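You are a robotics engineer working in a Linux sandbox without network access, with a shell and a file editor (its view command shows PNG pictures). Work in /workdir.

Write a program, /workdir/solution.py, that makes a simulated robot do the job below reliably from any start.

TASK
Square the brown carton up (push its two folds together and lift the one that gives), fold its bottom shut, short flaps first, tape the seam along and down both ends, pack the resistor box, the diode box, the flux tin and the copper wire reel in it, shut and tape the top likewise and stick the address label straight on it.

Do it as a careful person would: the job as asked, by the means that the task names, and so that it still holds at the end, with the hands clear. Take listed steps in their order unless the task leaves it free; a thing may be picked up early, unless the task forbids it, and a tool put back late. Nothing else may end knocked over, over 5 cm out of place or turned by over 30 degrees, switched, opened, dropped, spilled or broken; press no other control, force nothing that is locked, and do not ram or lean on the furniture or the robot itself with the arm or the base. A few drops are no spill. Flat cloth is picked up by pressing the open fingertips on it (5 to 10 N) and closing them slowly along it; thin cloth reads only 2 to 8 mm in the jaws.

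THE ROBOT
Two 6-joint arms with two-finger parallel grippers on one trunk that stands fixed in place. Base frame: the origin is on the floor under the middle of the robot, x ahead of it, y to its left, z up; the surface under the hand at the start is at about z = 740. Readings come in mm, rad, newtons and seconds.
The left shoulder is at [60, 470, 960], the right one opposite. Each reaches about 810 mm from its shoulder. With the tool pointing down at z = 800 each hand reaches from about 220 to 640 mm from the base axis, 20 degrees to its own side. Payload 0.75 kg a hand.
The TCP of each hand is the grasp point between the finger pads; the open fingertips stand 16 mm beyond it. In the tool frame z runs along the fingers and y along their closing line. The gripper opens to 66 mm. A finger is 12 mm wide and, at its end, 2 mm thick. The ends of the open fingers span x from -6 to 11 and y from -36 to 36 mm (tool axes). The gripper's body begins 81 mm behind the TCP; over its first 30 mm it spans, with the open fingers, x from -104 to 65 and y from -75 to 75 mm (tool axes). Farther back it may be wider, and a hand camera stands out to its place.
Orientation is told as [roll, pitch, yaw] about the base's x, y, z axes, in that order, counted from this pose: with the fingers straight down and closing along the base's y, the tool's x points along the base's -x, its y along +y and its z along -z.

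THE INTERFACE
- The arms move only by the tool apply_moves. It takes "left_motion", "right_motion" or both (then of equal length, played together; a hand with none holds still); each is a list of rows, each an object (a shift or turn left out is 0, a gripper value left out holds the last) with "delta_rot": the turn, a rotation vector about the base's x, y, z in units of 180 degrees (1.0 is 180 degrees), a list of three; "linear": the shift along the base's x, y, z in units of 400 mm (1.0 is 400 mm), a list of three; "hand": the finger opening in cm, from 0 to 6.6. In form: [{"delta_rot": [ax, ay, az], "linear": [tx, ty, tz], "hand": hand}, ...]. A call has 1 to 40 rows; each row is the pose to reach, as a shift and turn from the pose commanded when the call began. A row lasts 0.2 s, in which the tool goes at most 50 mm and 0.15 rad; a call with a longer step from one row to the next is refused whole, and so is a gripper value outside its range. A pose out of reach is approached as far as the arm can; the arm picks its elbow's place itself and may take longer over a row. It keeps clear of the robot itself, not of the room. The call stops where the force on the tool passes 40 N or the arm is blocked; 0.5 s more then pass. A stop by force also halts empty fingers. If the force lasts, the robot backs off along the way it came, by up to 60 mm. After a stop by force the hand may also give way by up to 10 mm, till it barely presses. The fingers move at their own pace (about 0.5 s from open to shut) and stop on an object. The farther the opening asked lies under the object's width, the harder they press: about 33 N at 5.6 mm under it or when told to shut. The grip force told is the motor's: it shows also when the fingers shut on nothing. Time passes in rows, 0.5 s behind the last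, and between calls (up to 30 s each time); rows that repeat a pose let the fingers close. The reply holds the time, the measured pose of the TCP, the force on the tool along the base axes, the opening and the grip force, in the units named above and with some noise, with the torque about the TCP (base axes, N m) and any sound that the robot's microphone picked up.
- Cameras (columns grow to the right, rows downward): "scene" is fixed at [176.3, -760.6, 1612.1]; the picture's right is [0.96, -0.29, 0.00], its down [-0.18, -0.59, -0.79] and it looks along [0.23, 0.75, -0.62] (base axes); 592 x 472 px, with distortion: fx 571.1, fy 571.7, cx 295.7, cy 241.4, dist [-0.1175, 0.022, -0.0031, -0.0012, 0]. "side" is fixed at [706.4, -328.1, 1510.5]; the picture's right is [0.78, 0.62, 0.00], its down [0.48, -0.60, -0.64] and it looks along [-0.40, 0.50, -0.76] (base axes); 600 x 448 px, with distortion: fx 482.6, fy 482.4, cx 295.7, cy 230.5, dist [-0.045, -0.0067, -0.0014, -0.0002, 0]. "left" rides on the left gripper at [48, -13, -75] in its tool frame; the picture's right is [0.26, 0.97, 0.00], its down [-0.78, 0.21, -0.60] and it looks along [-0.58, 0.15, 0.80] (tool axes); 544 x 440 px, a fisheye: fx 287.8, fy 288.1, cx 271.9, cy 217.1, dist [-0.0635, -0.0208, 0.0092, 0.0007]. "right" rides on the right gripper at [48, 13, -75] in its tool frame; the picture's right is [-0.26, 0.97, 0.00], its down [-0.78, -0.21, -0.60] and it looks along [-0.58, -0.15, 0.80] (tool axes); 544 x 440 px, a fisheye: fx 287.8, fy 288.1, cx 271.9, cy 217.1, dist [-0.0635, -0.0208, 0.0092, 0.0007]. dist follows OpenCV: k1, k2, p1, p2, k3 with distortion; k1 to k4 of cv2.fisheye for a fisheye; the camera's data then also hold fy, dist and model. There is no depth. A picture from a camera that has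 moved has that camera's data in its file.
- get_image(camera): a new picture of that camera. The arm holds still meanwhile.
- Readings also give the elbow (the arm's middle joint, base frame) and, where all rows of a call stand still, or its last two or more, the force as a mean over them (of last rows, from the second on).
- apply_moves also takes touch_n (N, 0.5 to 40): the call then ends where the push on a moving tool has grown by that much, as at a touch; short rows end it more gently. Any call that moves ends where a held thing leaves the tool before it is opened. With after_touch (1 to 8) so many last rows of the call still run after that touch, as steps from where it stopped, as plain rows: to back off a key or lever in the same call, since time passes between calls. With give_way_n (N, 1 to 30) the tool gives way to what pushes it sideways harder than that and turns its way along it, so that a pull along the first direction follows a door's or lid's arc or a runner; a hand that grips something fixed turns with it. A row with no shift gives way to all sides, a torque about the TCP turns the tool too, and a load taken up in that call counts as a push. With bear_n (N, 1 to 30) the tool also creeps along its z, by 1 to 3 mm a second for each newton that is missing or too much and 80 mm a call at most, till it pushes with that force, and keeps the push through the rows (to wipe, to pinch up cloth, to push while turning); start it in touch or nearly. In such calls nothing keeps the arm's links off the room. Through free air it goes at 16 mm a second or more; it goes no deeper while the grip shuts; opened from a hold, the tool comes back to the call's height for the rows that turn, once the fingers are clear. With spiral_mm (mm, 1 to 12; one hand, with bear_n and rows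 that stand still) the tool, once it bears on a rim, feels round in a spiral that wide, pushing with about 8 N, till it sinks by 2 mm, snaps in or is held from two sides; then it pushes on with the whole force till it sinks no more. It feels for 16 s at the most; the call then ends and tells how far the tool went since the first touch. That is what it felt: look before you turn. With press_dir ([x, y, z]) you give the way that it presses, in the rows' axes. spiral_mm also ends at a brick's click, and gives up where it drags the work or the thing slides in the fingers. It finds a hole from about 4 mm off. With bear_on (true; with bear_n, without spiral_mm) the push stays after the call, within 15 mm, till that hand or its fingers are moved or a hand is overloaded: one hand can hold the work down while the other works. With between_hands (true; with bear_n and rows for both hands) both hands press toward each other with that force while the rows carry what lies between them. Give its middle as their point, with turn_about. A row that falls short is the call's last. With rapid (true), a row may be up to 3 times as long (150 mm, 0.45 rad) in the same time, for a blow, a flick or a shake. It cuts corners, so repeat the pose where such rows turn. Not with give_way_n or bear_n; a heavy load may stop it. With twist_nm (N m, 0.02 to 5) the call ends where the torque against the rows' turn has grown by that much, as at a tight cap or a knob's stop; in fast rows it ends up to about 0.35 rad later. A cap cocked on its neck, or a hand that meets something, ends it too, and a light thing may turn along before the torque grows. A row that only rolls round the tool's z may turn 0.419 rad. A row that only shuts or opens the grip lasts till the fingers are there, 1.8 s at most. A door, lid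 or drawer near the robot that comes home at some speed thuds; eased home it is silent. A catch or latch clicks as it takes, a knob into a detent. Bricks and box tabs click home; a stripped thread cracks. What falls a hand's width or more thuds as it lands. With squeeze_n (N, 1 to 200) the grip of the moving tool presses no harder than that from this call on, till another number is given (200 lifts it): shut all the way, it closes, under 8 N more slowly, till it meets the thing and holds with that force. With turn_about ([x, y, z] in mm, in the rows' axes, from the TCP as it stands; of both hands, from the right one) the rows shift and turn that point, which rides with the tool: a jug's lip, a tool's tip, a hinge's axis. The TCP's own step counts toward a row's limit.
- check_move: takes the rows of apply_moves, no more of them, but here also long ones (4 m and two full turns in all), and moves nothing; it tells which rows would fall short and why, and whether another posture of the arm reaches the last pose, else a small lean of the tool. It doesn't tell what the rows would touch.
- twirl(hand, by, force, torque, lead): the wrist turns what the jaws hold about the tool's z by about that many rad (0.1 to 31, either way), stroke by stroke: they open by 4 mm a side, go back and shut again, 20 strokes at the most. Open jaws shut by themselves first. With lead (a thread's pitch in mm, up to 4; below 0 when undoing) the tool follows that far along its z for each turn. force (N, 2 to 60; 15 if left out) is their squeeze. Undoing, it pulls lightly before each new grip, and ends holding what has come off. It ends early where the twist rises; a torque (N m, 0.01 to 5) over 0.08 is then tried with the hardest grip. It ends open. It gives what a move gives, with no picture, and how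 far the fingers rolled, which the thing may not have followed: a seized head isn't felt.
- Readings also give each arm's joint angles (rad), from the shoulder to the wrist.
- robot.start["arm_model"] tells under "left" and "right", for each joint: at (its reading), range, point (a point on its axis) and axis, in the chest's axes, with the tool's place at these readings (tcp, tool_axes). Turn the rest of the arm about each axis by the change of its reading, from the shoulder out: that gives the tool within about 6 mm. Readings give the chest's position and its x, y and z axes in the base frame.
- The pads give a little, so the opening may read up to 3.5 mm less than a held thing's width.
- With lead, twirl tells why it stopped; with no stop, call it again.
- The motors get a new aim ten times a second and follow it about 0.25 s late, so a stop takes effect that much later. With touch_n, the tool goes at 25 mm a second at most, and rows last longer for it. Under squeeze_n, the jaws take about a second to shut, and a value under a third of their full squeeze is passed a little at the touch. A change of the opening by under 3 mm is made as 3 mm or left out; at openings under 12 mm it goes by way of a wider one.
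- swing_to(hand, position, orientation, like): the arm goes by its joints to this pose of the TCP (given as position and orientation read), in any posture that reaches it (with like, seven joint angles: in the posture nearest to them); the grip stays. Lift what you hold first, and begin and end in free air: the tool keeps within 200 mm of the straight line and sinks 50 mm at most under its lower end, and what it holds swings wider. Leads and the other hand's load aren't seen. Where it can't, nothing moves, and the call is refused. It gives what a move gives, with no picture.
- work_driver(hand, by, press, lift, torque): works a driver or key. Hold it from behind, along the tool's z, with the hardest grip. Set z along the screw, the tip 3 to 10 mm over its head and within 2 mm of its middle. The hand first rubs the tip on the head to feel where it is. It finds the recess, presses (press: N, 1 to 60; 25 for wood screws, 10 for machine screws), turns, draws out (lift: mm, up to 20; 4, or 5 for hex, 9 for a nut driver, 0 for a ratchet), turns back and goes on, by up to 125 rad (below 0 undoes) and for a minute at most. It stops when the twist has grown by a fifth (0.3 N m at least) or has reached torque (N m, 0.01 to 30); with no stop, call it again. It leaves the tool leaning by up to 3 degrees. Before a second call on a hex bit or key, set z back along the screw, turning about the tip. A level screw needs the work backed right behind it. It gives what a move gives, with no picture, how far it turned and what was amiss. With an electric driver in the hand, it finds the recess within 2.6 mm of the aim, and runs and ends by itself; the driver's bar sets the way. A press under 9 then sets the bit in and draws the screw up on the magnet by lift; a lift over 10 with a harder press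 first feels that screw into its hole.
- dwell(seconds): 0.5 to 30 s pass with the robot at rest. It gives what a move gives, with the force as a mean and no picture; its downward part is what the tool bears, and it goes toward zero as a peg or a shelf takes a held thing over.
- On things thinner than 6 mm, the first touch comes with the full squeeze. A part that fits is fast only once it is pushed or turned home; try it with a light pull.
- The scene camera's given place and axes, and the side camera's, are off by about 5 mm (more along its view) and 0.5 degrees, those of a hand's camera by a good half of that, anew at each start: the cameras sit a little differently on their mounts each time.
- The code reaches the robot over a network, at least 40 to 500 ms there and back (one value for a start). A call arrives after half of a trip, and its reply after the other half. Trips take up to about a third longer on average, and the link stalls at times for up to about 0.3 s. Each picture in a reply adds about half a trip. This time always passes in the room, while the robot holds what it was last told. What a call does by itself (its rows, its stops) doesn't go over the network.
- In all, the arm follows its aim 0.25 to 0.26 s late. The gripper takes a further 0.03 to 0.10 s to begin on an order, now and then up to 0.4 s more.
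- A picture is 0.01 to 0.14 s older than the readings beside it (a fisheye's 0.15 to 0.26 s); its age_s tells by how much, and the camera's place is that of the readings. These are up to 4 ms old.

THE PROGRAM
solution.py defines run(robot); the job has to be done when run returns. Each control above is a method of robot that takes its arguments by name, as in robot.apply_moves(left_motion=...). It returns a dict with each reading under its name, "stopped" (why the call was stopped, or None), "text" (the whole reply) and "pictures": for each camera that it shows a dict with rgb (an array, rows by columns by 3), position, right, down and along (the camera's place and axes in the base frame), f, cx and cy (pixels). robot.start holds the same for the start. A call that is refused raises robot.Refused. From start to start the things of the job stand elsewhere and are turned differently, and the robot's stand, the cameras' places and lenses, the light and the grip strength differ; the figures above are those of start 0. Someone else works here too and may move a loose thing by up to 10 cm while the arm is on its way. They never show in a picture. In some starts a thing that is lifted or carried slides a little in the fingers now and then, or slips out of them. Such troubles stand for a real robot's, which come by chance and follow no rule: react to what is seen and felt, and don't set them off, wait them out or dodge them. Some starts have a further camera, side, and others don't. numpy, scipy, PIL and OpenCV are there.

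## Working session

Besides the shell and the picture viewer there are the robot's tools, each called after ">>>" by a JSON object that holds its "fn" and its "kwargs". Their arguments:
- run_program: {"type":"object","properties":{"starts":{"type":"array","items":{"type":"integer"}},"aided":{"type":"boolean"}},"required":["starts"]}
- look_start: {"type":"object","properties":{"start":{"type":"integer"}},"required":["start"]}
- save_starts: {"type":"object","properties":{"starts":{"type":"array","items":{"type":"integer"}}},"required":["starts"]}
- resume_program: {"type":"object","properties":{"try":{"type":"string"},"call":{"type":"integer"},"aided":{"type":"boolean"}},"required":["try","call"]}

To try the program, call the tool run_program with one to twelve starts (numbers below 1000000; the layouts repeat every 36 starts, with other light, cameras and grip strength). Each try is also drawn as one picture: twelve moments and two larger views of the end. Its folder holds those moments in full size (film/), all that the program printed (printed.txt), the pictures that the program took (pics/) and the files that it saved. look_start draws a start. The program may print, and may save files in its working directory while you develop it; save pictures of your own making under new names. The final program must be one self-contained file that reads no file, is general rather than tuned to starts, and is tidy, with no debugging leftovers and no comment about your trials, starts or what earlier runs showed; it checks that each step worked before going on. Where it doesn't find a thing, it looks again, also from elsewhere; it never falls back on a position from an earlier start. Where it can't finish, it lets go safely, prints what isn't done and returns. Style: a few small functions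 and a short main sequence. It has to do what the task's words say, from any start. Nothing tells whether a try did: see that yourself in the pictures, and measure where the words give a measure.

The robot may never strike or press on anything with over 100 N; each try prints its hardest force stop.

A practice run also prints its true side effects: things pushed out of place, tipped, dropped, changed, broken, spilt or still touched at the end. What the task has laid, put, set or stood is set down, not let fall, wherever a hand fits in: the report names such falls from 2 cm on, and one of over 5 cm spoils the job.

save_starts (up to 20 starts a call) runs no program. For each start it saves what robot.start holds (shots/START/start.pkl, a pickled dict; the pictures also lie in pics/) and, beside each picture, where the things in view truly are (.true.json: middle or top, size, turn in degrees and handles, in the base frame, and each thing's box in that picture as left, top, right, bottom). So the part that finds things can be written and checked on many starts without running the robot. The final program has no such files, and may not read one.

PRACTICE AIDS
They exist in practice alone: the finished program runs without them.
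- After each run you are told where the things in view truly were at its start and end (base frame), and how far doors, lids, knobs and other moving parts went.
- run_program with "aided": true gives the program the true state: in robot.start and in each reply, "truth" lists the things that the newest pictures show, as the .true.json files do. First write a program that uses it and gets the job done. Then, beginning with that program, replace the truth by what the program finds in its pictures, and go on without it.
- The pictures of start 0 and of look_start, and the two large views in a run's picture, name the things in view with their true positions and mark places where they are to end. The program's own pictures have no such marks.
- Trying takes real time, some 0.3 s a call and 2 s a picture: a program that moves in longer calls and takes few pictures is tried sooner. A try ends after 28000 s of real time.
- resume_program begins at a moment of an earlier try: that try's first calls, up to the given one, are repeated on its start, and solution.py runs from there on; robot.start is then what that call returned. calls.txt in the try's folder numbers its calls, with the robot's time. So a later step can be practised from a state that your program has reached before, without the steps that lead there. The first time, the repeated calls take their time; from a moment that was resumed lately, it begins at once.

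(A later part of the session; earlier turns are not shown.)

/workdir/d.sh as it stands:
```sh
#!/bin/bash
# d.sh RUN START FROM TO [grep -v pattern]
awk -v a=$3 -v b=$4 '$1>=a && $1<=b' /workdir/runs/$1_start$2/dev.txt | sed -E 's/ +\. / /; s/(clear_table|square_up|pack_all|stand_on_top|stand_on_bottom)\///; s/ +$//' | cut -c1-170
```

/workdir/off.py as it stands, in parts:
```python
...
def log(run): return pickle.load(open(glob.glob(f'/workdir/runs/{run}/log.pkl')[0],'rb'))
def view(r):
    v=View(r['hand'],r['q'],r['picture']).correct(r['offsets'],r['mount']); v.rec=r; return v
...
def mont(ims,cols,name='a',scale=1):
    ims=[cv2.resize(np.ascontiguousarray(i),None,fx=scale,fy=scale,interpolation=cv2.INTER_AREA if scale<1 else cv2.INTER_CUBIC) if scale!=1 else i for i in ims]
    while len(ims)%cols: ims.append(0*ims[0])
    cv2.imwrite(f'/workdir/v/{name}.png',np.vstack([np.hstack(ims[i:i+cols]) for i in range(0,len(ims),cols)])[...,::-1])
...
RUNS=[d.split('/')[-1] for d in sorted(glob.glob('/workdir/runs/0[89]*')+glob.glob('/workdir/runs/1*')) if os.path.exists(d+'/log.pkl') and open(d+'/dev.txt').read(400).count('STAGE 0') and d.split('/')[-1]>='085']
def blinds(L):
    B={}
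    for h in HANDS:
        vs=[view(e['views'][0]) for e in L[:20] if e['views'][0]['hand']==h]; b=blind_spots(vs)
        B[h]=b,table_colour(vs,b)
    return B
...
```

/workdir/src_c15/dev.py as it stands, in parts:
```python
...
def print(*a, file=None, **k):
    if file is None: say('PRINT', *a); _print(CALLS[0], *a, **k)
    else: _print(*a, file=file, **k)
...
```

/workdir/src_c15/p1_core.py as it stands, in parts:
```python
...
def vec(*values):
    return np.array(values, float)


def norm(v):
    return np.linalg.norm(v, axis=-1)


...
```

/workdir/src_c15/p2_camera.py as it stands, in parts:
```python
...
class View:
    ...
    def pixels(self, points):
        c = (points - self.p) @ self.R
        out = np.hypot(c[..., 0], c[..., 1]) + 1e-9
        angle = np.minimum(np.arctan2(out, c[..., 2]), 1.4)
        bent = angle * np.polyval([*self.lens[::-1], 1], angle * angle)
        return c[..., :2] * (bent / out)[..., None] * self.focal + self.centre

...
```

```bash
cd /workdir && ./d.sh 107 15 86 100 | cut -c1-140; echo; ./d.sh 107 29 90 99| cut -c1-140; echo; ./d.sh 107 32 462 472| cut -c1-140; echo;  ./d.sh 107 35 538 551| cut -c1-140; echo; ./d.sh 107 31 70 190 | grep "good\|set_down.* 7[56][0-9] \|pick.* 7[56][0-9] " | grep -v "find_goods" | cut -c1-140
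```

```text
86 find_things/find_good t200 l 409,216,1052 e-1,0,0 F-4,3,-2 w66
87 find_things/find_good t202 r 380,-50,1020 e-1,-1,-2 F-7,-9,-4 w66
91 find_things/find_good good resistor box TRUE 300,-3,755 y63  GOT 303,-3,755 y63  q123,137 3.4s
91 find_things/find_good good diode box TRUE 398,-7,754 y-88  GOT 399,-8,754 y-89  q73,134 3.2s
91 find_things/find_good good flux tin TRUE 393,-95,753 y74  GOT 395,-95,753 y0  q30,209 0.2s
91 find_things/find_good good copper wire reel TRUE 286,-109,756 y-88  GOT 290,-107,756 y0  q191,76 0.2s
91 park/find_goods/find_good good resistor box TRUE 300,-3,755 y63  GOT 303,-3,755 y63  q123,137 3.1s
91 park/find_goods/find_good good diode box TRUE 398,-7,754 y-88  GOT 399,-8,754 y-89  q73,134 3.1s
91 park/find_goods/find_good good flux tin TRUE 393,-95,753 y74  GOT 395,-95,753 y0  q30,209 0.2s
91 park/find_goods/find_good good copper wire reel TRUE 286,-109,756 y-88  GOT 290,-107,756 y0  q191,76 0.2s
92 park/pick t225 r 290,-300,1027 e0,0,3 F4,2,2 w66
93 park/pick t228 l 398,45,852 e0,-1,1 F1,0,2 w66
95 park/pick/find_good good diode box TRUE 398,-7,754 y-88  GOT 400,-6,754 y-88  q145 1.7s
96 park/pick t233 l 398,-18,793 e2,-1,1 F1,-1,2 w62
97 park/pick t235 l 400,-20,794 e0,2,0 F-4,4,1 w62
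98 park/pick t236 l 396,-27,767 e4,8,-12 F-14,11,13 w60
98 PRINT move the diode box out of the way: a finger has come down on it
99 withdraw/release t237 l 395,-27,766 e1,0,0 F-3,3,2 w62
100 withdraw/release t239 l 393,-27,767 e3,1,0 F-6,4,3 w65

91 find_things/find_good good resistor box TRUE 361,56,755 y-94  GOT 363,55,755 y-94  q134,114 3.1s
91 find_things/find_good good diode box TRUE 473,37,754 y172  GOT 474,35,754 y-188  q109,103 3.1s
91 find_things/find_good good flux tin TRUE 427,-40,753 y-179  GOT 427,-41,753 y0  q47,181 0.2s
91 find_things/find_good good copper wire reel TRUE 340,-59,756 y142  GOT 342,-59,756 y0  q202,202 0.2s
91 park/find_goods/find_good good resistor box TRUE 361,56,755 y-94  GOT 363,55,755 y-94  q134,114 3.2s
91 park/find_goods/find_good good diode box TRUE 473,37,754 y172  GOT 474,35,754 y-188  q109,103 3.2s
91 park/find_goods/find_good good flux tin TRUE 427,-40,753 y-179  GOT 427,-41,753 y0  q47,181 0.2s
91 park/find_goods/find_good good copper wire reel TRUE 340,-59,756 y142  GOT 342,-59,756 y0  q202,202 0.2s
92 park/pick t211 r 290,-298,1026 e0,-2,3 F2,3,2 w66
93 park/pick t213 l 365,79,870 e-1,-3,0 F0,-1,2 w66
95 park/pick/find_good good resistor box TRUE 361,56,755 y-94  GOT 363,54,755 y-94  q147 1.8s
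96 park/pick t218 l 361,40,797 e1,-2,-1 F1,-1,2 w66
97 park/pick t219 l 362,36,795 e0,1,1 F-2,5,0 w66
98 park/pick t220 l 362,37,796 e-1,1,0 F3,-4,-2 w66
99 park/pick t222 l 367,33,771 e-5,5,-15 F-3,6,18 w65
99 PRINT move the resistor box out of the way: a finger has come down on it

462 pack_goods/unpacked t978 l 327,307,979 e1,-2,4 F0,-1,2 w66
464 pack_goods/unpacked packed resistor box TRUE 345,3,755 y1  GOT None q0 0.3s
464 pack_goods/unpacked packed diode box TRUE 465,16,754 y121  GOT None q0 0.2s
464 pack_goods/unpacked packed flux tin TRUE 430,-46,753 y23  GOT None q2 0.1s
464 pack_goods/unpacked packed copper wire reel TRUE 313,-57,756 y-19  GOT None q13 0.1s
464 pack_goods/find_goods/find_good good resistor box TRUE 345,3,755 y1  GOT 345,-3,755 y0  q119,137 3.0s
464 pack_goods/find_goods/find_good good diode box TRUE 465,16,754 y121  GOT 465,9,754 y120  q77,111 3.0s
464 pack_goods/find_goods/find_good good flux tin TRUE 430,-46,753 y23  GOT 428,-53,753 y0  q0,190 0.2s
464 pack_goods/find_goods/find_good good copper wire reel TRUE 313,-57,756 y-19  GOT 312,-62,756 y0  q165,200 0.2s
465 pack_goods/pack/pick t990 r 289,-298,1027 e1,-2,3 F2,3,3 w66
466 pack_goods/pack/pick t993 l 338,-1,872 e0,-3,1 F-3,7,0 w66
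468 pack_goods/pack/pick/find_good good resistor box TRUE 345,3,755 y1  GOT 344,-3,755 y0  q131 1.7s
469 pack_goods/pack/pick t998 l 360,0,793 e0,-2,3 F0,-2,2 w66
470 pack_goods/pack/pick t999 l 360,-1,793 e0,-1,3 F-3,7,0 w66
471 pack_goods/pack/pick t1000 l 361,-3,796 e-1,0,0 F-3,6,0 w66
472 pack_goods/pack/pick t1001 l 360,-8,771 e0,5,-15 F-4,2,14 w66
472 PRINT pack the goods: a finger has come down on it

538 pack_goods/find_goods/find_good t1076 r 380,-50,1019 e-1,-1,-1 F-5,-9,-4 w66
542 pack_goods/find_goods/find_good good copper wire reel TRUE 317,-85,756 y-82  GOT 322,-86,756 y0  q179,232 0.2s
543 pack_goods/pack/pick t1083 r 293,-300,1027 e-3,-1,3 F4,3,2 w66
544 pack_goods/pack/pick t1086 l 338,-60,874 e1,2,-3 F-5,7,-1 w66
546 pack_goods/pack/pick/find_good good copper wire reel TRUE 317,-85,756 y-82  GOT 322,-87,756 y0  q211 0.1s
547 pack_goods/pack/pick t1089 l 317,-90,798 e3,-1,0 F0,-1,2 w66
548 pack_goods/pack/pick t1090 l 319,-91,797 e0,0,1 F-5,8,1 w66
549 pack_goods/pack/pick t1092 l 320,-89,758 e-1,-2,0 F1,-1,2 w66
550 pack_goods/pack/pick t1093 l 320,-90,757 e-1,-1,1 F0,-1,2 w66
551 pack_goods/pack/pick t1095 l 320,-90,756 e0,-1,2 F-4,6,0 w0
551 PRINT pack the goods: it is not in the fingers

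86 find_things/find_good t173 l 408,216,1052 e0,0,-1 F-4,4,-2 w66
87 find_things/find_good t174 r 379,-51,1020 e0,0,-2 F-6,-9,-4 w66
91 find_things/find_good good resistor box TRUE 322,62,755 y128  GOT 325,61,755 y129  q135,128 3.3s
91 find_things/find_good good diode box TRUE 412,45,754 y-89  GOT 414,44,754 y-90  q119,128 3.2s
91 find_things/find_good good flux tin TRUE 540,206,753 y-61  GOT 542,205,753 y0  q176,154 0.2s
91 find_things/find_good good copper wire reel TRUE 398,-35,756 y98  GOT 400,-36,756 y0  q71,205 0.2s
95 park/pick/find_good good resistor box TRUE 322,62,755 y128  GOT 324,61,755 y129  q146 1.8s
108 park/find_good t219 l 409,214,1050 e-1,2,1 F5,-4,2 w66
109 park/find_good t223 r 378,-50,1019 e1,-1,-2 F-6,-8,-4 w66
113 park/find_good good resistor box TRUE 318,-33,755 y90  GOT 321,-34,755 y90  q126,138 3.2s
121 park/draw_out/find_good t251 l 409,214,1050 e-1,2,1 F0,1,-2 w66
122 park/draw_out/find_good t254 r 378,-51,1020 e1,0,-2 F-6,-8,-4 w66
126 park/draw_out/find_good good diode box TRUE 325,69,754 y-95  GOT 328,68,754 y-95  q113,129 3.3s
130 park/pick/find_good good diode box TRUE 325,69,754 y-95  GOT 327,67,754 y-95  q157 1.9s
145 park/find_good t292 l 409,215,1048 e-1,0,4 F6,-5,2 w66
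146 park/find_good t296 r 378,-51,1019 e1,1,-1 F-6,-8,-4 w66
150 park/find_good good diode box TRUE 591,152,754 y-60  GOT 593,151,754 y-60  q119,83 3.3s
154 park/pick/find_good good flux tin TRUE 540,206,753 y-61  GOT 542,205,753 y0  q165 0.1s
171 park/find_good t352 l 408,215,1050 e0,1,2 F4,-4,2 w66
172 park/find_good t356 r 379,-51,1019 e0,0,-1 F-7,-8,-5 w66
176 park/find_good good flux tin TRUE 460,-56,753 y12  GOT 461,-57,753 y0  q22,190 0.2s
```

```bash
cd /workdir && cat > t38.py <<'E'
from off import *
L=log(sys.argv[1]); last={}
for e in L:
    for k,t in e.get('T',{}).items():
        if 'plug' in k:
            s=(tuple(np.round(t['centre'])),round(t['yaw']))
            if k in last and (norm(vec(*s[0])-last[k][0][0])>1.5 or abs(s[1]-last[k][0][1])>3): print(k,last[k],'->',s,e['call'],e['where'])
            last[k]=s,e['call']
E
python3 t38.py 107_start31 | sed 's/np.float64//g'; ./d.sh 107 31 515 545 | cut -c1-130
cat > t39.py <<'E'
from off import *
ims=[]
for run in sorted(r for r in RUNS if r[:3] in('107','096')):
    L=log(run); B=blinds(L); e=[e for e in L if e['kind']=='good' and e['views'][0]['hand']=='left'][0]; v=view(e['views'][0]); p,R=v.tool
    P=v.pixels(p+np.array([(0,33,16),(0,-33,16),(6,33,16),(6,-33,16)])@R.T)
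    m=v.rec['mount']; print(run,P[:2].ravel(),m[:3],np.degrees(m[3:]))
    row=[]
    for k in(0,1):
        u,w=P[k]; c=cv2.getRectSubPix(v.rgb,(40,40),(u,w)); c=cv2.resize(c,None,fx=3,fy=3,interpolation=cv2.INTER_CUBIC); cv2.drawMarker(c,(60,60),(0,255,0),cv2.MARKER_CROSS,9); row.append(c)
    im=np.hstack(row[::-1]).copy(); cv2.putText(im,run[:3]+'_'+run[9:],(2,14),0,.5,(255,0,0),1); ims.append(im)
mont(ims,5)
E
python3 t39.py
```

```text
blue banana plug ((((391.0), (-139.0), (746.0)), 90), 515) -> (((386.0), (-136.0), (746.0)), 161) 546 pack_all/pack_goods/find_goods/find_good
red banana plug ((((360.0), (-177.0), (746.0)), 90), 515) -> (((359.0), (-170.0), (746.0)), 157) 546 pack_all/pack_goods/find_goods/find_good
blue banana plug ((((386.0), (-136.0), (746.0)), 161), 656) -> (((385.0), (-137.0), (746.0)), -104) 675 pack_all/pack_goods/park/find_good
red banana plug ((((359.0), (-170.0), (746.0)), 157), 656) -> (((359.0), (-170.0), (746.0)), 7) 675 pack_all/pack_goods/park/find_good
515 pack_goods/pack/pick/find_good good resistor box TRUE 318,-33,755 y90  GOT 320,-33,755 y90  q145 1.6s
516 pack_goods/pack/pick t1045 l 320,-49,798 e1,0,-2 F0,-1,3 w66
517 pack_goods/pack/pick t1046 l 322,-52,796 e-1,3,0 F-4,6,1 w66
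518 pack_goods/pack/pick t1047 l 322,-49,794 e-1,-1,2 F4,-7,-3 w66
519 pack_goods/pack/pick t1048 l 319,-49,796 e1,-1,0 F4,-8,-2 w66
520 pack_goods/pack/pick t1049 l 319,-48,758 e1,-2,-2 F-1,2,2 w66
521 pack_goods/pack/pick t1050 l 318,-48,754 e2,-1,2 F-2,6,2 w66
522 pack_goods/pack/pick t1051 l 320,-51,756 e1,1,0 F-4,6,1 w66
523 pack_goods/pack/pick t1052 l 320,-51,756 e0,2,0 F0,1,4 w48
524 pack_goods/pack/pick t1054 l 319,-49,861 e2,-1,5 F0,0,-3 w48
525 pack_goods/pack/set_down t1055 l 432,-71,1011 e-109,305,-54 F1,-2,-2 w0 stopped in row 5 (left hand): the held thing left the 
526 pack_goods/pack/set_down t1056 l 431,-70,1011 e0,0,0 F-1,2,-2 w0
527 pack_goods/pack/set_down t1057 r 289,-301,1027 e0,0,0 F0,0,-2 w66
527 PRINT pack the goods: stopped in row 5 (left hand): the held thing left the tool; the commanded pose is now the measured one
528 withdraw/release t1058 l 431,-70,1011 e0,0,0 F0,-2,-1 w0
529 withdraw/release t1059 r 289,-301,1027 e0,0,0 F-1,-1,0 w66
530 withdraw/release t1060 l 431,-70,1012 e0,0,0 F0,-1,0 w0
531 withdraw/release t1060 r 289,-301,1027 e0,0,0 F0,1,0 w66
532 pack_goods/unpacked/find_carton t1065 l 299,467,1096 e-2,1,3 F4,0,1 w66
533 pack_goods/unpacked/find_carton t1068 r 249,112,1055 e-2,2,-2 F-2,-9,-3 w66
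537 pack_goods/unpacked/find_carton carton TRUE 343,288,792 y5 lstanding s92 c1 n0 f0 r-54 l-52 t0 GOT 346,286,792 y5 lstanding s9
538 pack_goods/unpacked t1076 l 324,305,981 e1,-1,1 F0,1,2 w66
540 pack_goods/unpacked packed resistor box TRUE 386,-163,766 y91  GOT None q0 0.2s
540 pack_goods/unpacked packed diode box TRUE 591,152,754 y-60  GOT None q0 0.2s
540 pack_goods/unpacked packed flux tin TRUE 460,-56,753 y12  GOT None q2 0.1s
540 pack_goods/unpacked packed copper wire reel TRUE 398,-35,756 y98  GOT None q17 0.1s
541 pack_goods/find_goods/find_good t1079 l 407,217,1052 e1,-1,-1 F-4,3,-4 w66
542 pack_goods/find_goods/find_good t1081 r 378,-50,1019 e1,-1,-1 F-7,-9,-6 w66
096_start0 [347.4 193.1 171.8 153.4] [-2.   3.   2.4] [-0.2  0.2 -0. ]
096_start11 [353.3 196.2 177.4 155.9] [-1.9  1.8  2.8] [-0.1  0.2 -0. ]
096_start14 [352.4 190.8 179.  150.9] [-2.2  1.4  1.8] [-0.  -0.3 -0. ]
096_start15 [355.1 193.1 188.6 154. ] [-0.9 -1.5 -1.9] [-0.  -0.2  0. ]
096_start18 [355.9 192.3 190.9 153.9] [-1.  -2.9 -3.5] [-0.2  0.4  0. ]
096_start21 [360.1 189.1 177.9 145.8] [-5.9  2.3  5.6] [ 0.1 -0.5 -0. ]
096_start23 [355.8 195.  187.  156.1] [-0.3 -0.8 -1. ] [-0.1 -0.4  0. ]
096_start24 [346.4 197.7 178.5 159.9] [ 1.5  1.8 -1.2] [-0.3  0.  -0. ]
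096_start25 [345.5 201.6 182.8 164.8] [ 5.   0.2 -2.9] [ 0.  -0.1 -0. ]
096_start26 [350.2 191.3 176.8 151.6] [-2.5  2.2  0.5] [-0.3  0.1 -0. ]
096_start27 [348.2 189.3 169.2 148.1] [-3.8  5.6  3.3] [ 0.1 -0.2 -0. ]
096_start8 [343.9 194.4 172.4 155.7] [0.2 5.2 0.4] [-0.1 -0.2 -0. ]
107_start1 [343.1 191.6 175.7 153.6] [-0.1  2.9 -1.7] [-0.1 -0.  -0. ]
107_start15 [356.  194.2 188.9 155.1] [-0.8 -1.3 -1.6] [-0.  -0.3  0. ]
107_start2 [353.6 194.1 179.9 153.5] [-2.   1.7  1.7] [-0.  -0.2 -0. ]
107_start24 [346.7 196.8 178.8 159. ] [ 1.4  1.7 -0.9] [-0.3  0.  -0. ]
107_start28 [350.2 199.1 183.3 160.9] [ 0.9  0.5 -2. ] [0.1 0.3 0. ]
107_start29 [347.5 196.6 183.5 159.1] [ 2.   0.5 -3. ] [-0. -0. -0.]
107_start30 [354.3 203.4 178.2 163.7] [0.7 0.6 4.1] [-0.2  0.1  0. ]
107_start31 [362.5 190.5 185.2 148.7] [-4.9  0.2  3.4] [-0.2 -0.1 -0. ]
107_start32 [346.9 192.8 178.7 154.5] [ 0.6  2.2 -1. ] [-0.2 -0.  -0. ]
107_start33 [355.5 207.1 187.9 169.1] [ 3.3 -2.   1.4] [-0.  -0.1  0. ]
107_start34 [345.5 201.4 180.4 164.7] [ 3.9  1.2 -1.2] [-0.4 -0.1 -0. ]
107_start35 [356.6 189.2 188.8 149.8] [-1.5  0.2 -2.9] [ 0.  -0.1  0. ]
```

View /workdir/v/a.png

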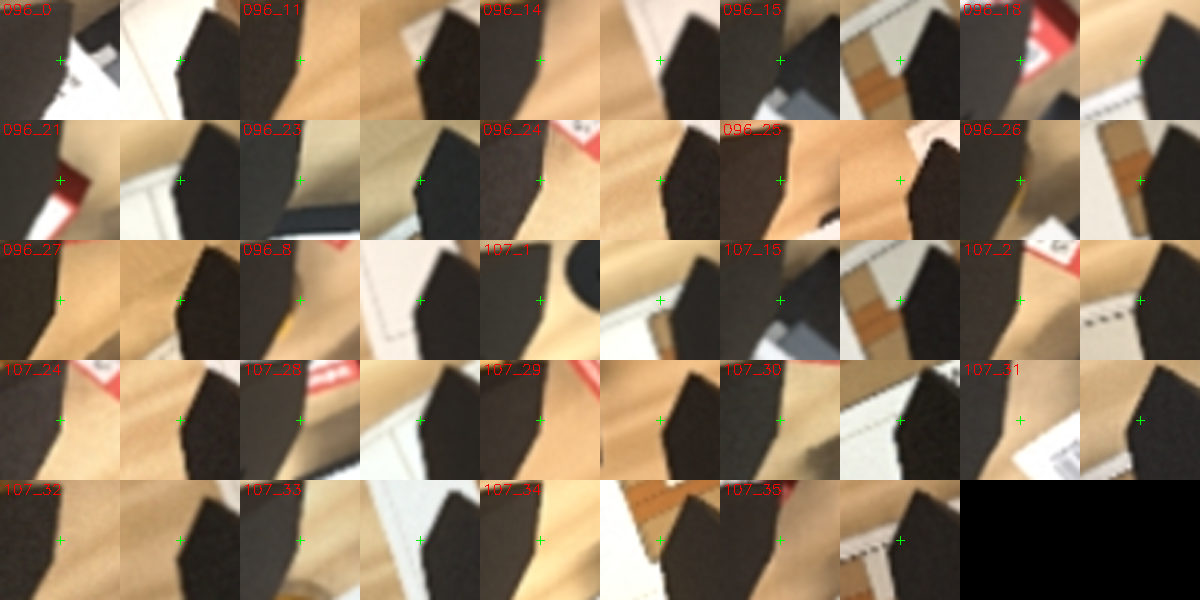

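```bash
cd /workdir && for d in runs/09[456]_* runs/107_*; do grep -B1 " \. .*left the tool" $d/dev.txt | sed -E 's/ +\. / /; s/(clear_table|square_up|pack_all|pack_goods)\///g; s/: the held.*//' | cut -c1-110 | sed "s|^|${d:5} |"; done | grep -v -- "--$"; ./d.sh 107 30 546 575 | grep "good" | grep TRUE | cut -c1-140; ./d.sh 107 31 540 700 | grep "good.*resistor\|PRINT" | cut -c1-140
```

```text
094_start10 236 push_shorts_singly/crease t471 l 484,227,890 e0,2,-4 F2,-1,6 w66  
094_start10 237 push_shorts_singly/crease t472 l 485,230,888 e-1,-2,-1 F2,0,1 w11 stopped in row 2 (left hand)
094_start10 561 fold_shorts/crease t1144 l 480,217,815 e-1,2,-3 F1,0,6 w66  
094_start10 562 fold_shorts/crease t1146 l 482,219,814 e-3,-1,-2 F3,-1,3 w10 stopped in row 5 (left hand)
094_start10 578 fold_shorts/crease t1176 l 295,115,816 e-2,1,-3 F2,0,6 w66  
094_start10 579 fold_shorts/crease t1179 l 291,113,814 e2,2,-1 F0,2,0 w10 stopped in row 5 (left hand)
094_start3 579 fold_shorts/crease t1167 l 299,111,814 e-2,0,-1 F1,-2,6 w66  
094_start3 580 fold_shorts/crease t1168 l 296,109,812 e1,1,1 F0,-1,0 w12 stopped in row 1 (left hand)
094_start4 226 push_shorts_singly/crease t433 l 482,229,890 e0,2,-4 F2,-1,7 w66  
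094_start4 227 push_shorts_singly/crease t435 l 483,231,888 e-2,0,-2 F4,0,2 w12 stopped in row 2 (left hand)
094_start4 228 push_shorts_singly/crease t435 l 483,232,888 e0,0,0 F1,0,1 w9 stopped (left hand)
094_start4 247 fold_shorts/crease t470 l 310,105,892 e-2,1,-6 F1,0,6 w66  
094_start4 248 fold_shorts/crease t472 l 310,105,889 e-1,2,-3 F-1,2,2 w11 stopped in row 5 (left hand)
094_start4 249 fold_shorts/crease t473 l 309,104,889 e0,0,0 F0,0,0 w10 stopped (left hand)
094_start4 597 fold_shorts/crease t1159 l 297,112,816 e-3,4,-4 F0,-1,7 w66  
094_start4 598 fold_shorts/crease t1161 l 295,111,815 e0,5,-2 F1,2,4 w13 stopped in row 1 (left hand)
094_start5 231 fold_shorts/crease t495 l 312,108,887 e-2,0,-1 F2,-1,4 w66  
094_start5 232 fold_shorts/crease t497 l 310,108,885 e0,1,1 F-1,1,0 w12 stopped in row 2 (left hand)
094_start5 538 fold_shorts/crease t1202 l 479,216,818 e-3,2,-6 F0,-2,5 w66  
094_start5 539 fold_shorts/crease t1204 l 480,217,817 e-4,1,-4 F0,-1,1 w12 stopped in row 2 (left hand)
094_start6 263 push_shorts_singly/crease t508 l 485,224,892 e1,5,-6 F1,-2,8 w66  
094_start6 264 push_shorts_singly/crease t510 l 486,228,889 e-1,2,-3 F2,-2,2 w13 stopped in row 1 (left hand)
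094_start6 282 fold_shorts/crease t543 l 311,107,890 e0,0,-4 F1,-1,7 w66  
094_start6 283 fold_shorts/crease t544 l 309,106,888 e2,0,-2 F1,-1,4 w13 stopped in row 2 (left hand)
094_start6 284 fold_shorts/crease t546 l 309,106,888 e0,0,0 F1,-1,2 w10 stopped (left hand)
094_start6 701 fold_shorts/crease t1362 l 487,221,814 e0,0,-1 F-1,1,3 w66  
094_start6 702 fold_shorts/crease t1363 l 488,221,813 e-1,-1,-1 F3,-1,3 w13 stopped in row 2 (left hand)
094_start6 703 fold_shorts/crease t1364 l 489,222,813 e0,-1,0 F4,-2,0 w9 stopped (left hand)
094_start7 257 push_shorts_singly/crease t568 l 485,225,891 e0,1,-5 F2,-2,5 w66  
094_start7 258 push_shorts_singly/crease t570 l 485,227,887 e-1,-1,-1 F2,-1,3 w12 stopped in row 2 (left hand)
094_start7 276 fold_shorts/crease t610 l 309,110,889 e0,0,-3 F1,-2,6 w66  
094_start7 277 fold_shorts/crease t613 l 308,109,888 e2,1,-2 F-1,1,0 w10 stopped in row 6 (left hand)
094_start7 612 fold_shorts/crease t1400 l 306,115,815 e-2,1,-3 F0,-2,6 w66  
094_start7 613 fold_shorts/crease t1402 l 304,114,813 e-1,1,-1 F0,1,0 w11 stopped in row 3 (left hand)
094_start7 641 fold_shorts/crease t1454 l 490,219,815 e1,2,-2 F0,-1,4 w66  
094_start7 642 fold_shorts/crease t1456 l 491,220,813 e0,1,0 F1,0,-1 w12 stopped in row 2 (left hand)
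094_start8 259 fold_shorts/crease t579 l 305,108,888 e-2,0,-2 F2,0,6 w66  
094_start8 260 fold_shorts/crease t581 l 304,107,887 e0,0,-1 F-1,1,0 w12 stopped in row 2 (left hand)
094_start9 566 fold_shorts/crease t1156 l 305,112,815 e-1,1,-3 F1,0,6 w66  
094_start9 567 fold_shorts/crease t1158 l 304,112,813 e1,1,-1 F3,1,2 w13 stopped in row 1 (left hand)
094_start9 596 fold_shorts/crease t1201 l 490,220,816 e-1,2,-4 F2,-1,4 w66  
094_start9 597 fold_shorts/crease t1203 l 491,222,815 e-2,1,-2 F2,-2,1 w11 stopped in row 2 (left hand)
095_start12 236 push_shorts_singly/crease t469 l 483,226,891 e0,4,-5 F2,-2,6 w66  
095_start12 237 push_shorts_singly/crease t471 l 484,229,889 e-1,1,-3 F0,0,3 w10 stopped in row 4 (left hand)
095_start12 586 fold_shorts/crease t1188 l 478,215,816 e0,1,-3 F-1,0,6 w66  
095_start12 587 fold_shorts/crease t1189 l 480,218,814 e-1,-1,-1 F1,0,1 w8 stopped in row 1 (left hand)
095_start12 606 fold_shorts/crease t1223 l 289,113,816 e-1,1,-3 F1,0,6 w66  
095_start12 607 fold_shorts/crease t1225 l 287,112,815 e1,2,-2 F-2,1,0 w12 stopped in row 1 (left hand)
095_start12 608 fold_shorts/crease t1227 l 287,112,815 e0,0,0 F-1,2,0 w10 stopped (left hand)
095_start13 229 push_shorts_singly/crease t466 l 483,226,891 e-2,4,-5 F2,-2,7 w66  
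095_start13 230 push_shorts_singly/crease t469 l 485,230,888 e-4,1,-2 F2,0,-1 w10 stopped in row 3 (left hand)
095_start13 231 push_shorts_singly/crease t469 l 486,230,889 e-1,0,-1 F-2,2,0 w10  
095_start13 232 push_shorts_singly/crease t470 r 401,106,972 e0,0,0 F2,2,1 w2 stopped (left hand)
095_start13 518 pack/pick t1063 l 404,-82,752 e-1,-1,0 F0,-1,3 w50  
095_start13 519 pack/pick t1065 l 403,-80,864 e0,-3,-2 F-4,6,-2 w0 stopped in row 5 (left hand)
095_start13 626 fold_shorts/crease t1274 l 476,214,815 e1,1,-2 F2,-1,6 w66  
095_start13 627 fold_shorts/crease t1275 l 477,216,812 e0,-1,0 F1,0,2 w13 stopped in row 2 (left hand)
095_start13 628 fold_shorts/crease t1276 l 477,215,813 e-1,1,0 F1,-1,3 w11 stopped (left hand)
095_start13 644 fold_shorts/crease t1309 l 288,114,814 e-3,0,-2 F1,0,6 w66  
095_start13 645 fold_shorts/crease t1310 l 285,113,813 e-1,1,0 F1,2,2 w14 stopped in row 2 (left hand)
095_start13 646 fold_shorts/crease t1311 l 284,112,813 e1,1,0 F-2,0,-1 w9 stopped (left hand)
095_start14 617 fold_shorts/crease t1223 l 481,216,817 e-1,1,-4 F0,0,5 w66  
095_start14 618 fold_shorts/crease t1225 l 481,217,815 e-1,0,-2 F1,-2,3 w11 stopped in row 5 (left hand)
095_start15 220 push_shorts_singly/crease t492 l 478,224,889 e-1,2,-3 F1,-1,6 w66  
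095_start15 221 push_shorts_singly/crease t495 l 479,226,887 e-2,1,-1 F1,-2,2 w10 stopped in row 4 (left hand)
095_start15 239 fold_shorts/crease t533 l 306,104,888 e-1,0,-2 F2,-1,5 w66  
095_start15 240 fold_shorts/crease t535 l 305,104,886 e0,0,0 F-1,1,1 w12 stopped in row 2 (left hand)
095_start15 802 fold_shorts/crease t1708 l 481,218,818 e-1,2,-5 F1,0,5 w66  
095_start15 803 fold_shorts/crease t1711 l 483,220,816 e-3,0,-3 F1,-1,3 w11 stopped in row 4 (left hand)
095_start16 583 pack/pick t1196 l 384,-23,757 e-1,-1,-1 F4,-8,0 w48  
095_start16 584 pack/pick t1198 l 384,-23,869 e-1,-1,-3 F0,0,0 w0 stopped in row 4 (left hand)
095_start16 657 fold_shorts/crease t1344 l 478,213,817 e-1,3,-4 F0,-1,6 w66  
095_start16 658 fold_shorts/crease t1346 l 479,214,815 e-2,2,-3 F3,-2,1 w12 stopped in row 1 (left hand)
095_start16 659 fold_shorts/crease t1347 l 479,213,815 e0,0,0 F0,-2,3 w14 stopped (left hand)
095_start16 660 fold_shorts/crease t1348 r 299,-171,1017 e0,0,0 F0,0,0 w66 stopped (left hand)
095_start16 675 fold_shorts/crease t1379 l 290,114,815 e-2,0,-2 F0,-1,6 w66  
095_start16 676 fold_shorts/crease t1382 l 286,113,813 e1,1,0 F-1,0,-1 w8 stopped in row 6 (left hand)
095_start17 247 push_shorts_singly/crease t502 l 484,223,890 e2,3,-4 F2,-1,5 w66  
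095_start17 248 push_shorts_singly/crease t503 l 485,226,887 e2,1,-1 F2,-1,0 w12 stopped in row 1 (left hand)
095_start17 249 push_shorts_singly/crease t504 l 485,226,887 e0,0,0 F2,-1,0 w9 stopped (left hand)
095_start17 269 fold_shorts/crease t541 l 314,102,890 e-1,0,-4 F1,-1,6 w66  
095_start17 270 fold_shorts/crease t544 l 312,101,888 e1,1,-2 F0,-3,3 w10 stopped in row 6 (left hand)
095_start17 611 fold_shorts/crease t1250 l 482,217,817 e-1,2,-4 F0,0,6 w66  
095_start17 612 fold_shorts/crease t1252 l 483,218,815 e-2,0,-3 F2,-2,4 w13 stopped in row 1 (left hand)
095_start18 229 fold_shorts/crease t441 l 304,106,889 e0,0,-3 F2,-1,5 w66  
095_start18 230 fold_shorts/crease t444 l 302,106,887 e2,0,-1 F-1,1,-1 w10 stopped in row 4 (left hand)
095_start18 552 fold_shorts/crease t1097 l 479,214,817 e-1,2,-4 F1,0,5 w66  
095_start18 553 fold_shorts/crease t1099 l 479,216,814 e-1,0,-2 F1,-1,3 w11 stopped in row 5 (left hand)
095_start18 569 fold_shorts/crease t1129 l 291,116,815 e-1,0,-2 F1,0,5 w66  
095_start18 570 fold_shorts/crease t1132 l 289,116,813 e1,0,0 F0,1,1 w12 stopped in row 6 (left hand)
095_start19 240 push_shorts_singly/crease t523 l 479,224,887 e0,1,-1 F0,0,5 w66  
095_start19 241 push_shorts_singly/crease t525 l 480,226,885 e-1,-1,1 F2,-1,2 w10 stopped in row 2 (left hand)
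095_start19 260 fold_shorts/crease t563 l 306,107,889 e-1,0,-3 F2,-2,6 w66  
095_start19 261 fold_shorts/crease t565 l 304,107,887 e1,0,-1 F0,1,0 w10 stopped in row 1 (left hand)
095_start19 611 fold_shorts/crease t1326 l 477,215,815 e0,3,-2 F0,-2,6 w66  
095_start19 612 fold_shorts/crease t1329 l 478,217,812 e-1,1,1 F1,0,0 w11 stopped in row 6 (left hand)
095_start20 215 push_shorts_singly/crease t458 l 486,220,894 e0,3,-8 F2,-2,9 w66  
095_start20 216 push_shorts_singly/crease t460 l 486,222,889 e0,1,-3 F0,-1,0 w12 stopped in row 2 (left hand)
095_start20 217 push_shorts_singly/crease t461 l 486,222,889 e0,0,0 F1,-1,5 w13 stopped (left hand)
095_start20 236 fold_shorts/crease t498 l 306,100,890 e0,1,-4 F1,-1,6 w66  
095_start20 237 fold_shorts/crease t502 l 304,99,888 e1,2,-2 F-1,0,1 w10 stopped in row 6 (left hand)
095_start21 232 withdraw/release t450 l 387,440,744 e-1,-3,-1 F-4,5,7 w12  
095_start21 233 withdraw/release t453 l 388,460,845 e-1,0,2 F2,2,1 w18 stopped in row 11 (right hand)
095_start22 613 fold_shorts/crease t1474 l 479,216,817 e-1,1,-4 F1,-1,6 w66  
095_start22 614 fold_shorts/crease t1476 l 479,218,815 e-2,-1,-2 F0,0,1 w12 stopped in row 1 (left hand)
096_start0 749 fold_shorts/crease t1503 l 477,211,816 e0,1,-3 F1,0,6 w66  
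096_start0 750 fold_shorts/crease t1505 l 478,213,814 e-1,-2,-2 F2,-1,1 w9 stopped in row 2 (left hand)
096_start11 121 park/pick t258 l 411,-59,751 e-2,0,1 F-6,8,1 w50  
096_start11 122 park/pick t260 l 412,-58,862 e-3,-1,0 F-2,3,0 w0 stopped in row 5 (left hand)
096_start11 316 push_shorts_singly/crease t613 l 483,228,890 e0,2,-4 F2,-1,6 w66  
096_start11 317 push_shorts_singly/crease t615 l 484,230,889 e-1,0,-3 F3,0,2 w12 stopped in row 3 (left hand)
096_start11 335 fold_shorts/crease t647 l 309,107,888 e0,0,-2 F0,0,6 w66  
096_start11 336 fold_shorts/crease t650 l 308,107,887 e1,0,-1 F1,-2,4 w9 stopped in row 4 (left hand)
096_start11 435 tape/put_gun_back/find_gun_in_hand grip TRUE a119 120,-52,218 GOT None q52 0.2s
096_start11 436 tape/put_gun_back t845 l 567,583,1071 e-1,-1,-57 F-1,-1,1 w0 stopped in row 14 (left hand)
096_start11 694 fold_shorts/crease t1347 l 478,214,816 e1,1,-3 F0,-3,6 w66  
096_start11 695 fold_shorts/crease t1349 l 481,217,815 e-2,-1,-2 F1,-2,1 w12 stopped in row 4 (left hand)
096_start11 696 fold_shorts/crease t1350 l 481,217,815 e-1,-1,0 F2,-2,3 w11 stopped (left hand)
096_start11 714 fold_shorts/crease t1382 l 292,114,815 e-2,0,-2 F0,0,7 w66  
096_start11 715 fold_shorts/crease t1384 l 288,112,813 e1,2,-1 F0,-1,1 w8 stopped in row 2 (left hand)
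096_start15 274 push_shorts_singly/crease t609 l 481,228,889 e0,2,-3 F1,-1,7 w66  
096_start15 275 push_shorts_singly/crease t611 l 481,229,886 e-1,1,0 F1,-1,3 w14 stopped in row 1 (left hand)
096_start15 381 tape/put_gun_back/find_gun_in_hand grip TRUE a117 114,-43,225 GOT a119 117,-36,227 q94 0.3s
096_start15 382 tape/put_gun_back t861 l 566,531,1024 e-1,-2,-7 F0,0,3 w0 stopped in row 14 (left hand)
096_start18 235 fold_shorts/crease t464 l 315,113,888 e-2,0,-2 F1,-1,6 w66  
096_start18 236 fold_shorts/crease t466 l 312,112,886 e1,1,0 F-1,2,-2 w10 stopped in row 3 (left hand)
096_start21 319 push_shorts_singly/crease t623 l 490,225,892 e-2,3,-6 F2,-1,7 w66  
096_start21 320 push_shorts_singly/crease t625 l 490,228,889 e-3,-1,-2 F1,0,2 w10 stopped in row 5 (left hand)
096_start21 339 fold_shorts/crease t659 l 310,113,889 e-1,3,-3 F1,0,6 w66  
096_start21 340 fold_shorts/crease t662 l 308,113,888 e1,3,-2 F-1,2,1 w11 stopped in row 5 (left hand)
096_start21 718 fold_shorts/crease t1386 l 479,214,817 e1,1,-4 F0,0,7 w66  
096_start21 719 fold_shorts/crease t1389 l 480,216,815 e0,-1,-2 F2,-1,2 w12 stopped in row 5 (left hand)
096_start23 720 fold_shorts/crease t1573 l 292,114,816 e-2,0,-3 F0,-1,6 w66  
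096_start23 721 fold_shorts/crease t1575 l 289,113,814 e1,1,-2 F0,2,1 w13 stopped in row 2 (left hand)
096_start25 277 fold_shorts/crease t571 l 313,109,889 e-1,0,-3 F1,0,5 w66  
096_start25 278 fold_shorts/crease t572 l 312,109,888 e0,0,-2 F-2,2,0 w12 stopped in row 2 (left hand)
096_start25 279 fold_shorts/crease t573 l 311,109,888 e0,0,0 F-1,1,0 w9 stopped (left hand)
096_start25 628 fold_shorts/crease t1316 l 478,216,814 e0,2,-1 F-1,0,6 w66  
096_start25 629 fold_shorts/crease t1318 l 480,218,813 e-2,0,0 F0,0,0 w11 stopped in row 2 (left hand)
096_start26 267 fold_shorts/crease t547 l 305,102,887 e-2,-1,-1 F1,0,6 w66  
096_start26 268 fold_shorts/crease t549 l 303,102,886 e0,0,0 F-1,1,0 w14 stopped in row 2 (left hand)
096_start26 269 fold_shorts/crease t550 l 303,102,887 e0,0,0 F-1,1,-1 w10 stopped (left hand)
096_start26 627 fold_shorts/crease t1287 l 471,211,814 e-2,2,-2 F1,-1,5 w66  
096_start26 628 fold_shorts/crease t1289 l 473,213,812 e-4,0,1 F-1,1,1 w8 stopped in row 3 (left hand)
096_start26 647 fold_shorts/crease t1325 l 282,111,816 e-1,1,-3 F2,1,7 w66  
096_start26 648 fold_shorts/crease t1327 l 279,110,814 e2,2,-2 F-2,1,0 w8 stopped in row 2 (left hand)
096_start27 268 push_shorts_singly/crease t578 l 482,224,890 e0,1,-4 F1,0,6 w66  
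096_start27 269 push_shorts_singly/crease t580 l 482,227,887 e0,-2,-1 F-4,2,0 w10 stopped in row 4 (left hand)
096_start27 290 fold_shorts/crease t621 l 309,106,890 e-2,-1,-4 F1,1,6 w66  
096_start27 291 fold_shorts/crease t623 l 307,105,889 e0,1,-3 F-2,1,0 w12 stopped in row 1 (left hand)
096_start27 631 fold_shorts/crease t1378 l 480,215,815 e0,1,-3 F-1,0,6 w66  
096_start27 632 fold_shorts/crease t1381 l 481,217,814 e-1,-1,-1 F-2,0,0 w10 stopped in row 3 (left hand)
096_start8 612 fold_shorts/crease t1384 l 295,112,815 e-2,0,-3 F1,0,7 w66  
096_start8 613 fold_shorts/crease t1387 l 293,111,814 e-1,1,-1 F-1,0,1 w10 stopped in row 4 (left hand)
107_start1 216 push_shorts_singly/crease t507 l 481,228,889 e1,1,-3 F2,-2,7 w66  
107_start1 217 push_shorts_singly/crease t510 l 482,230,887 e0,-1,-1 F1,-1,3 w11 stopped in row 6 (left hand)
107_start1 601 fold_shorts/crease t1388 l 295,115,816 e-1,1,-4 F1,-1,6 w66  
107_start1 602 fold_shorts/crease t1390 l 292,114,814 e1,1,-2 F0,1,0 w11 stopped in row 4 (left hand)
107_start2 635 fold_shorts/crease t1353 l 292,117,815 e-2,0,-3 F1,-1,6 w66  
107_start2 636 fold_shorts/crease t1355 l 289,115,814 e2,2,-1 F0,1,1 w10 stopped in row 4 (left hand)
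107_start24 272 push_shorts_singly/crease t540 l 487,229,891 e-1,3,-5 F2,-2,7 w66  
107_start24 273 push_shorts_singly/crease t542 l 488,230,889 e-2,2,-3 F1,0,3 w14 stopped in row 2 (left hand)
107_start24 274 push_shorts_singly/crease t543 l 488,231,889 e-1,-1,0 F0,0,0 w9 stopped (left hand)
107_start24 291 fold_shorts/crease t576 l 314,112,885 e-2,-2,1 F1,-1,5 w66  
107_start24 292 fold_shorts/crease t577 l 312,112,883 e0,-2,3 F-1,1,0 w12 stopped in row 2 (left hand)
107_start24 293 fold_shorts/crease t578 l 312,112,883 e0,0,0 F-1,2,0 w8 stopped (left hand)
107_start24 651 fold_shorts/crease t1298 l 477,214,817 e0,1,-4 F0,-2,5 w66  
107_start24 652 fold_shorts/crease t1299 l 478,216,816 e-2,0,-4 F5,-2,3 w13 stopped in row 2 (left hand)
107_start28 253 push_shorts_singly/crease t603 l 480,227,889 e0,0,-3 F0,0,6 w66  
107_start28 254 push_shorts_singly/crease t606 l 482,230,887 e-1,-2,-1 F1,0,1 w8 stopped in row 4 (left hand)
107_start28 629 fold_shorts/crease t1487 l 483,213,816 e0,1,-4 F0,1,6 w66  
107_start28 630 fold_shorts/crease t1490 l 484,215,815 e-1,-1,-2 F3,-4,1 w12 stopped in row 1 (left hand)
107_start29 301 push_shorts_singly/crease t621 l 482,223,891 e0,3,-5 F0,-2,6 w66  
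107_start29 302 push_shorts_singly/crease t623 l 483,225,889 e-1,1,-3 F2,1,-1 w11 stopped in row 3 (left hand)
107_start29 668 fold_shorts/crease t1404 l 483,213,816 e-2,2,-3 F2,-2,7 w66  
107_start29 669 fold_shorts/crease t1405 l 483,214,813 e-2,2,-1 F0,-1,2 w14 stopped in row 2 (left hand)
107_start29 670 fold_shorts/crease t1406 l 484,215,814 e-1,-1,0 F2,0,0 w10 stopped (left hand)
107_start30 237 fold_shorts/crease t486 l 310,108,890 e0,1,-4 F1,0,6 w66  
107_start30 238 fold_shorts/crease t489 l 308,107,887 e1,2,-1 F1,-1,1 w12 stopped in row 6 (left hand)
107_start30 239 fold_shorts/crease t490 l 308,107,887 e0,0,0 F2,-2,2 w9 stopped (left hand)
107_start30 543 pack/pick t1096 l 304,-121,861 e-1,1,7 F0,0,-5 w51  
107_start30 544 pack/set_down t1099 l 327,-70,887 e40,391,68 F1,-3,0 w0 stopped in row 5 (left hand)
107_start30 641 fold_shorts/crease t1289 l 293,112,815 e-2,2,-3 F1,0,6 w66  
107_start30 642 fold_shorts/crease t1291 l 291,111,814 e1,3,-1 F1,-1,3 w11 stopped in row 2 (left hand)
107_start30 707 tape/take_gun t1411 l 330,533,760 e1,0,1 F3,0,0 w22  
107_start30 708 tape/take_gun t1414 l 384,533,868 e125,0,79 F2,1,2 w0 stopped in row 10 (left hand)
107_start31 524 pack/pick t1054 l 319,-49,861 e2,-1,5 F0,0,-3 w48  
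107_start31 525 pack/set_down t1055 l 432,-71,1011 e-109,305,-54 F1,-2,-2 w0 stopped in row 5 (left hand)
107_start31 731 fold_shorts/crease t1435 l 480,215,818 e0,1,-6 F0,-2,6 w66  
107_start31 732 fold_shorts/crease t1436 l 481,216,816 e-1,0,-3 F3,0,4 w13 stopped in row 1 (left hand)
107_start31 733 fold_shorts/crease t1437 l 481,216,816 e-1,-1,0 F-1,-2,4 w12 stopped (left hand)
107_start32 239 push_shorts_singly/crease t498 l 486,227,892 e0,1,-6 F1,0,6 w66  
107_start32 240 push_shorts_singly/crease t500 l 487,228,889 e0,0,-3 F3,0,2 w12 stopped in row 2 (left hand)
107_start32 241 push_shorts_singly/crease t501 l 487,228,889 e0,0,0 F1,0,2 w11 stopped (left hand)
107_start32 636 fold_shorts/crease t1326 l 484,216,817 e-1,0,-4 F1,0,7 w66  
107_start32 637 fold_shorts/crease t1328 l 484,216,815 e0,0,-2 F1,0,2 w13 stopped in row 2 (left hand)
107_start32 638 fold_shorts/crease t1328 l 485,217,814 e-1,-1,0 F2,0,0 w10 stopped (left hand)
107_start32 655 fold_shorts/crease t1361 l 298,116,816 e-3,1,-3 F1,-1,6 w66  
107_start32 656 fold_shorts/crease t1363 l 295,115,814 e0,2,-2 F0,0,2 w10 stopped in row 4 (left hand)
107_start33 255 push_shorts_singly/crease t522 l 481,224,890 e0,3,-4 F1,0,6 w66  
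107_start33 256 push_shorts_singly/crease t524 l 482,225,887 e-1,1,-1 F2,-1,3 w10 stopped in row 3 (left hand)
107_start33 627 fold_shorts/crease t1279 l 481,215,816 e0,2,-3 F-1,0,6 w66  
107_start33 628 fold_shorts/crease t1281 l 482,217,815 e-2,0,-2 F2,0,1 w12 stopped in row 2 (left hand)
107_start33 629 fold_shorts/crease t1281 l 483,217,814 e-1,0,0 F2,-1,1 w8 stopped (left hand)
107_start33 646 fold_shorts/crease t1314 l 298,114,816 e-3,1,-3 F1,-1,5 w66  
107_start33 647 fold_shorts/crease t1316 l 295,113,814 e-1,1,-2 F-3,-1,0 w12 stopped in row 2 (left hand)
107_start34 212 fold_shorts/crease t534 l 297,104,890 e-1,0,-4 F1,-1,6 w66  
107_start34 213 fold_shorts/crease t536 l 295,104,888 e1,0,-2 F1,1,1 w10 stopped in row 3 (left hand)
107_start35 246 fold_shorts/crease t490 l 311,103,886 e0,1,0 F0,0,6 w66  
107_start35 247 fold_shorts/crease t492 l 310,102,884 e1,2,2 F-1,1,0 w11 stopped in row 2 (left hand)
107_start35 631 fold_shorts/crease t1251 l 482,215,815 e-1,1,-3 F2,1,6 w66  
107_start35 632 fold_shorts/crease t1253 l 483,216,813 e-2,1,-1 F0,-2,3 w14 stopped in row 3 (left hand)
107_start35 633 fold_shorts/crease t1254 l 484,217,813 e-1,-1,0 F2,-2,1 w10 stopped (left hand)
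556 pack_goods/unpacked/find_carton carton TRUE 352,279,792 y5 lstanding s92 c1 n0 f0 r-50 l-52 t0 GOT 348,279,792 y5 lstanding s92 c1 n-1 f
559 pack_goods/unpacked packed copper wire reel TRUE 336,-86,756 y-82  GOT None q32 0.1s
565 pack_goods/find_goods/find_good good copper wire reel TRUE 336,-86,756 y-82  GOT 335,-84,756 y0  q142,219 0.2s
569 pack_goods/pack/pick/find_good good copper wire reel TRUE 336,-86,756 y-82  GOT 336,-84,756 y0  q187 0.1s
540 pack_goods/unpacked packed resistor box TRUE 386,-163,766 y91  GOT None q0 0.2s
546 pack_goods/find_goods/find_good good resistor box TRUE 386,-163,766 y91  GOT 393,-169,755 y89  q0,96 3.3s
576 pack_goods/unpacked packed resistor box TRUE 386,-163,766 y91  GOT None q1 0.2s
582 pack_goods/find_goods/find_good good resistor box TRUE 386,-163,766 y91  GOT 393,-168,755 y89  q0,96 2.8s
610 pack_goods/unpacked packed resistor box TRUE 386,-163,766 y91  GOT None q2 0.2s
616 pack_goods/find_goods/find_good good resistor box TRUE 386,-163,766 y91  GOT 393,-169,755 y89  q0,97 3.0s
643 pack_goods/unpacked packed resistor box TRUE 386,-163,766 y91  GOT None q2 0.2s
649 pack_goods/find_goods/find_good good resistor box TRUE 386,-163,766 y91  GOT 393,-168,755 y89  q0,96 3.0s
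649 pack_goods/park/find_goods/find_good good resistor box TRUE 386,-163,766 y91  GOT 393,-168,755 y89  q0,96 3.0s
653 pack_goods/park/pick/find_good good resistor box TRUE 386,-163,766 y91  GOT 393,-151,755 y90  q87 1.7s
656 pack_goods/park/pick/find_good good resistor box TRUE 386,-163,766 y91  GOT 392,-155,755 y90  q92 1.4s
675 pack_goods/park/find_good good resistor box TRUE 380,-54,755 y-2  GOT 382,-55,755 y-2  q37,141 2.8s
679 pack_goods/pack/pick/find_good good resistor box TRUE 380,-54,755 y-2  GOT 381,-55,755 y-2  q140 1.6s
```

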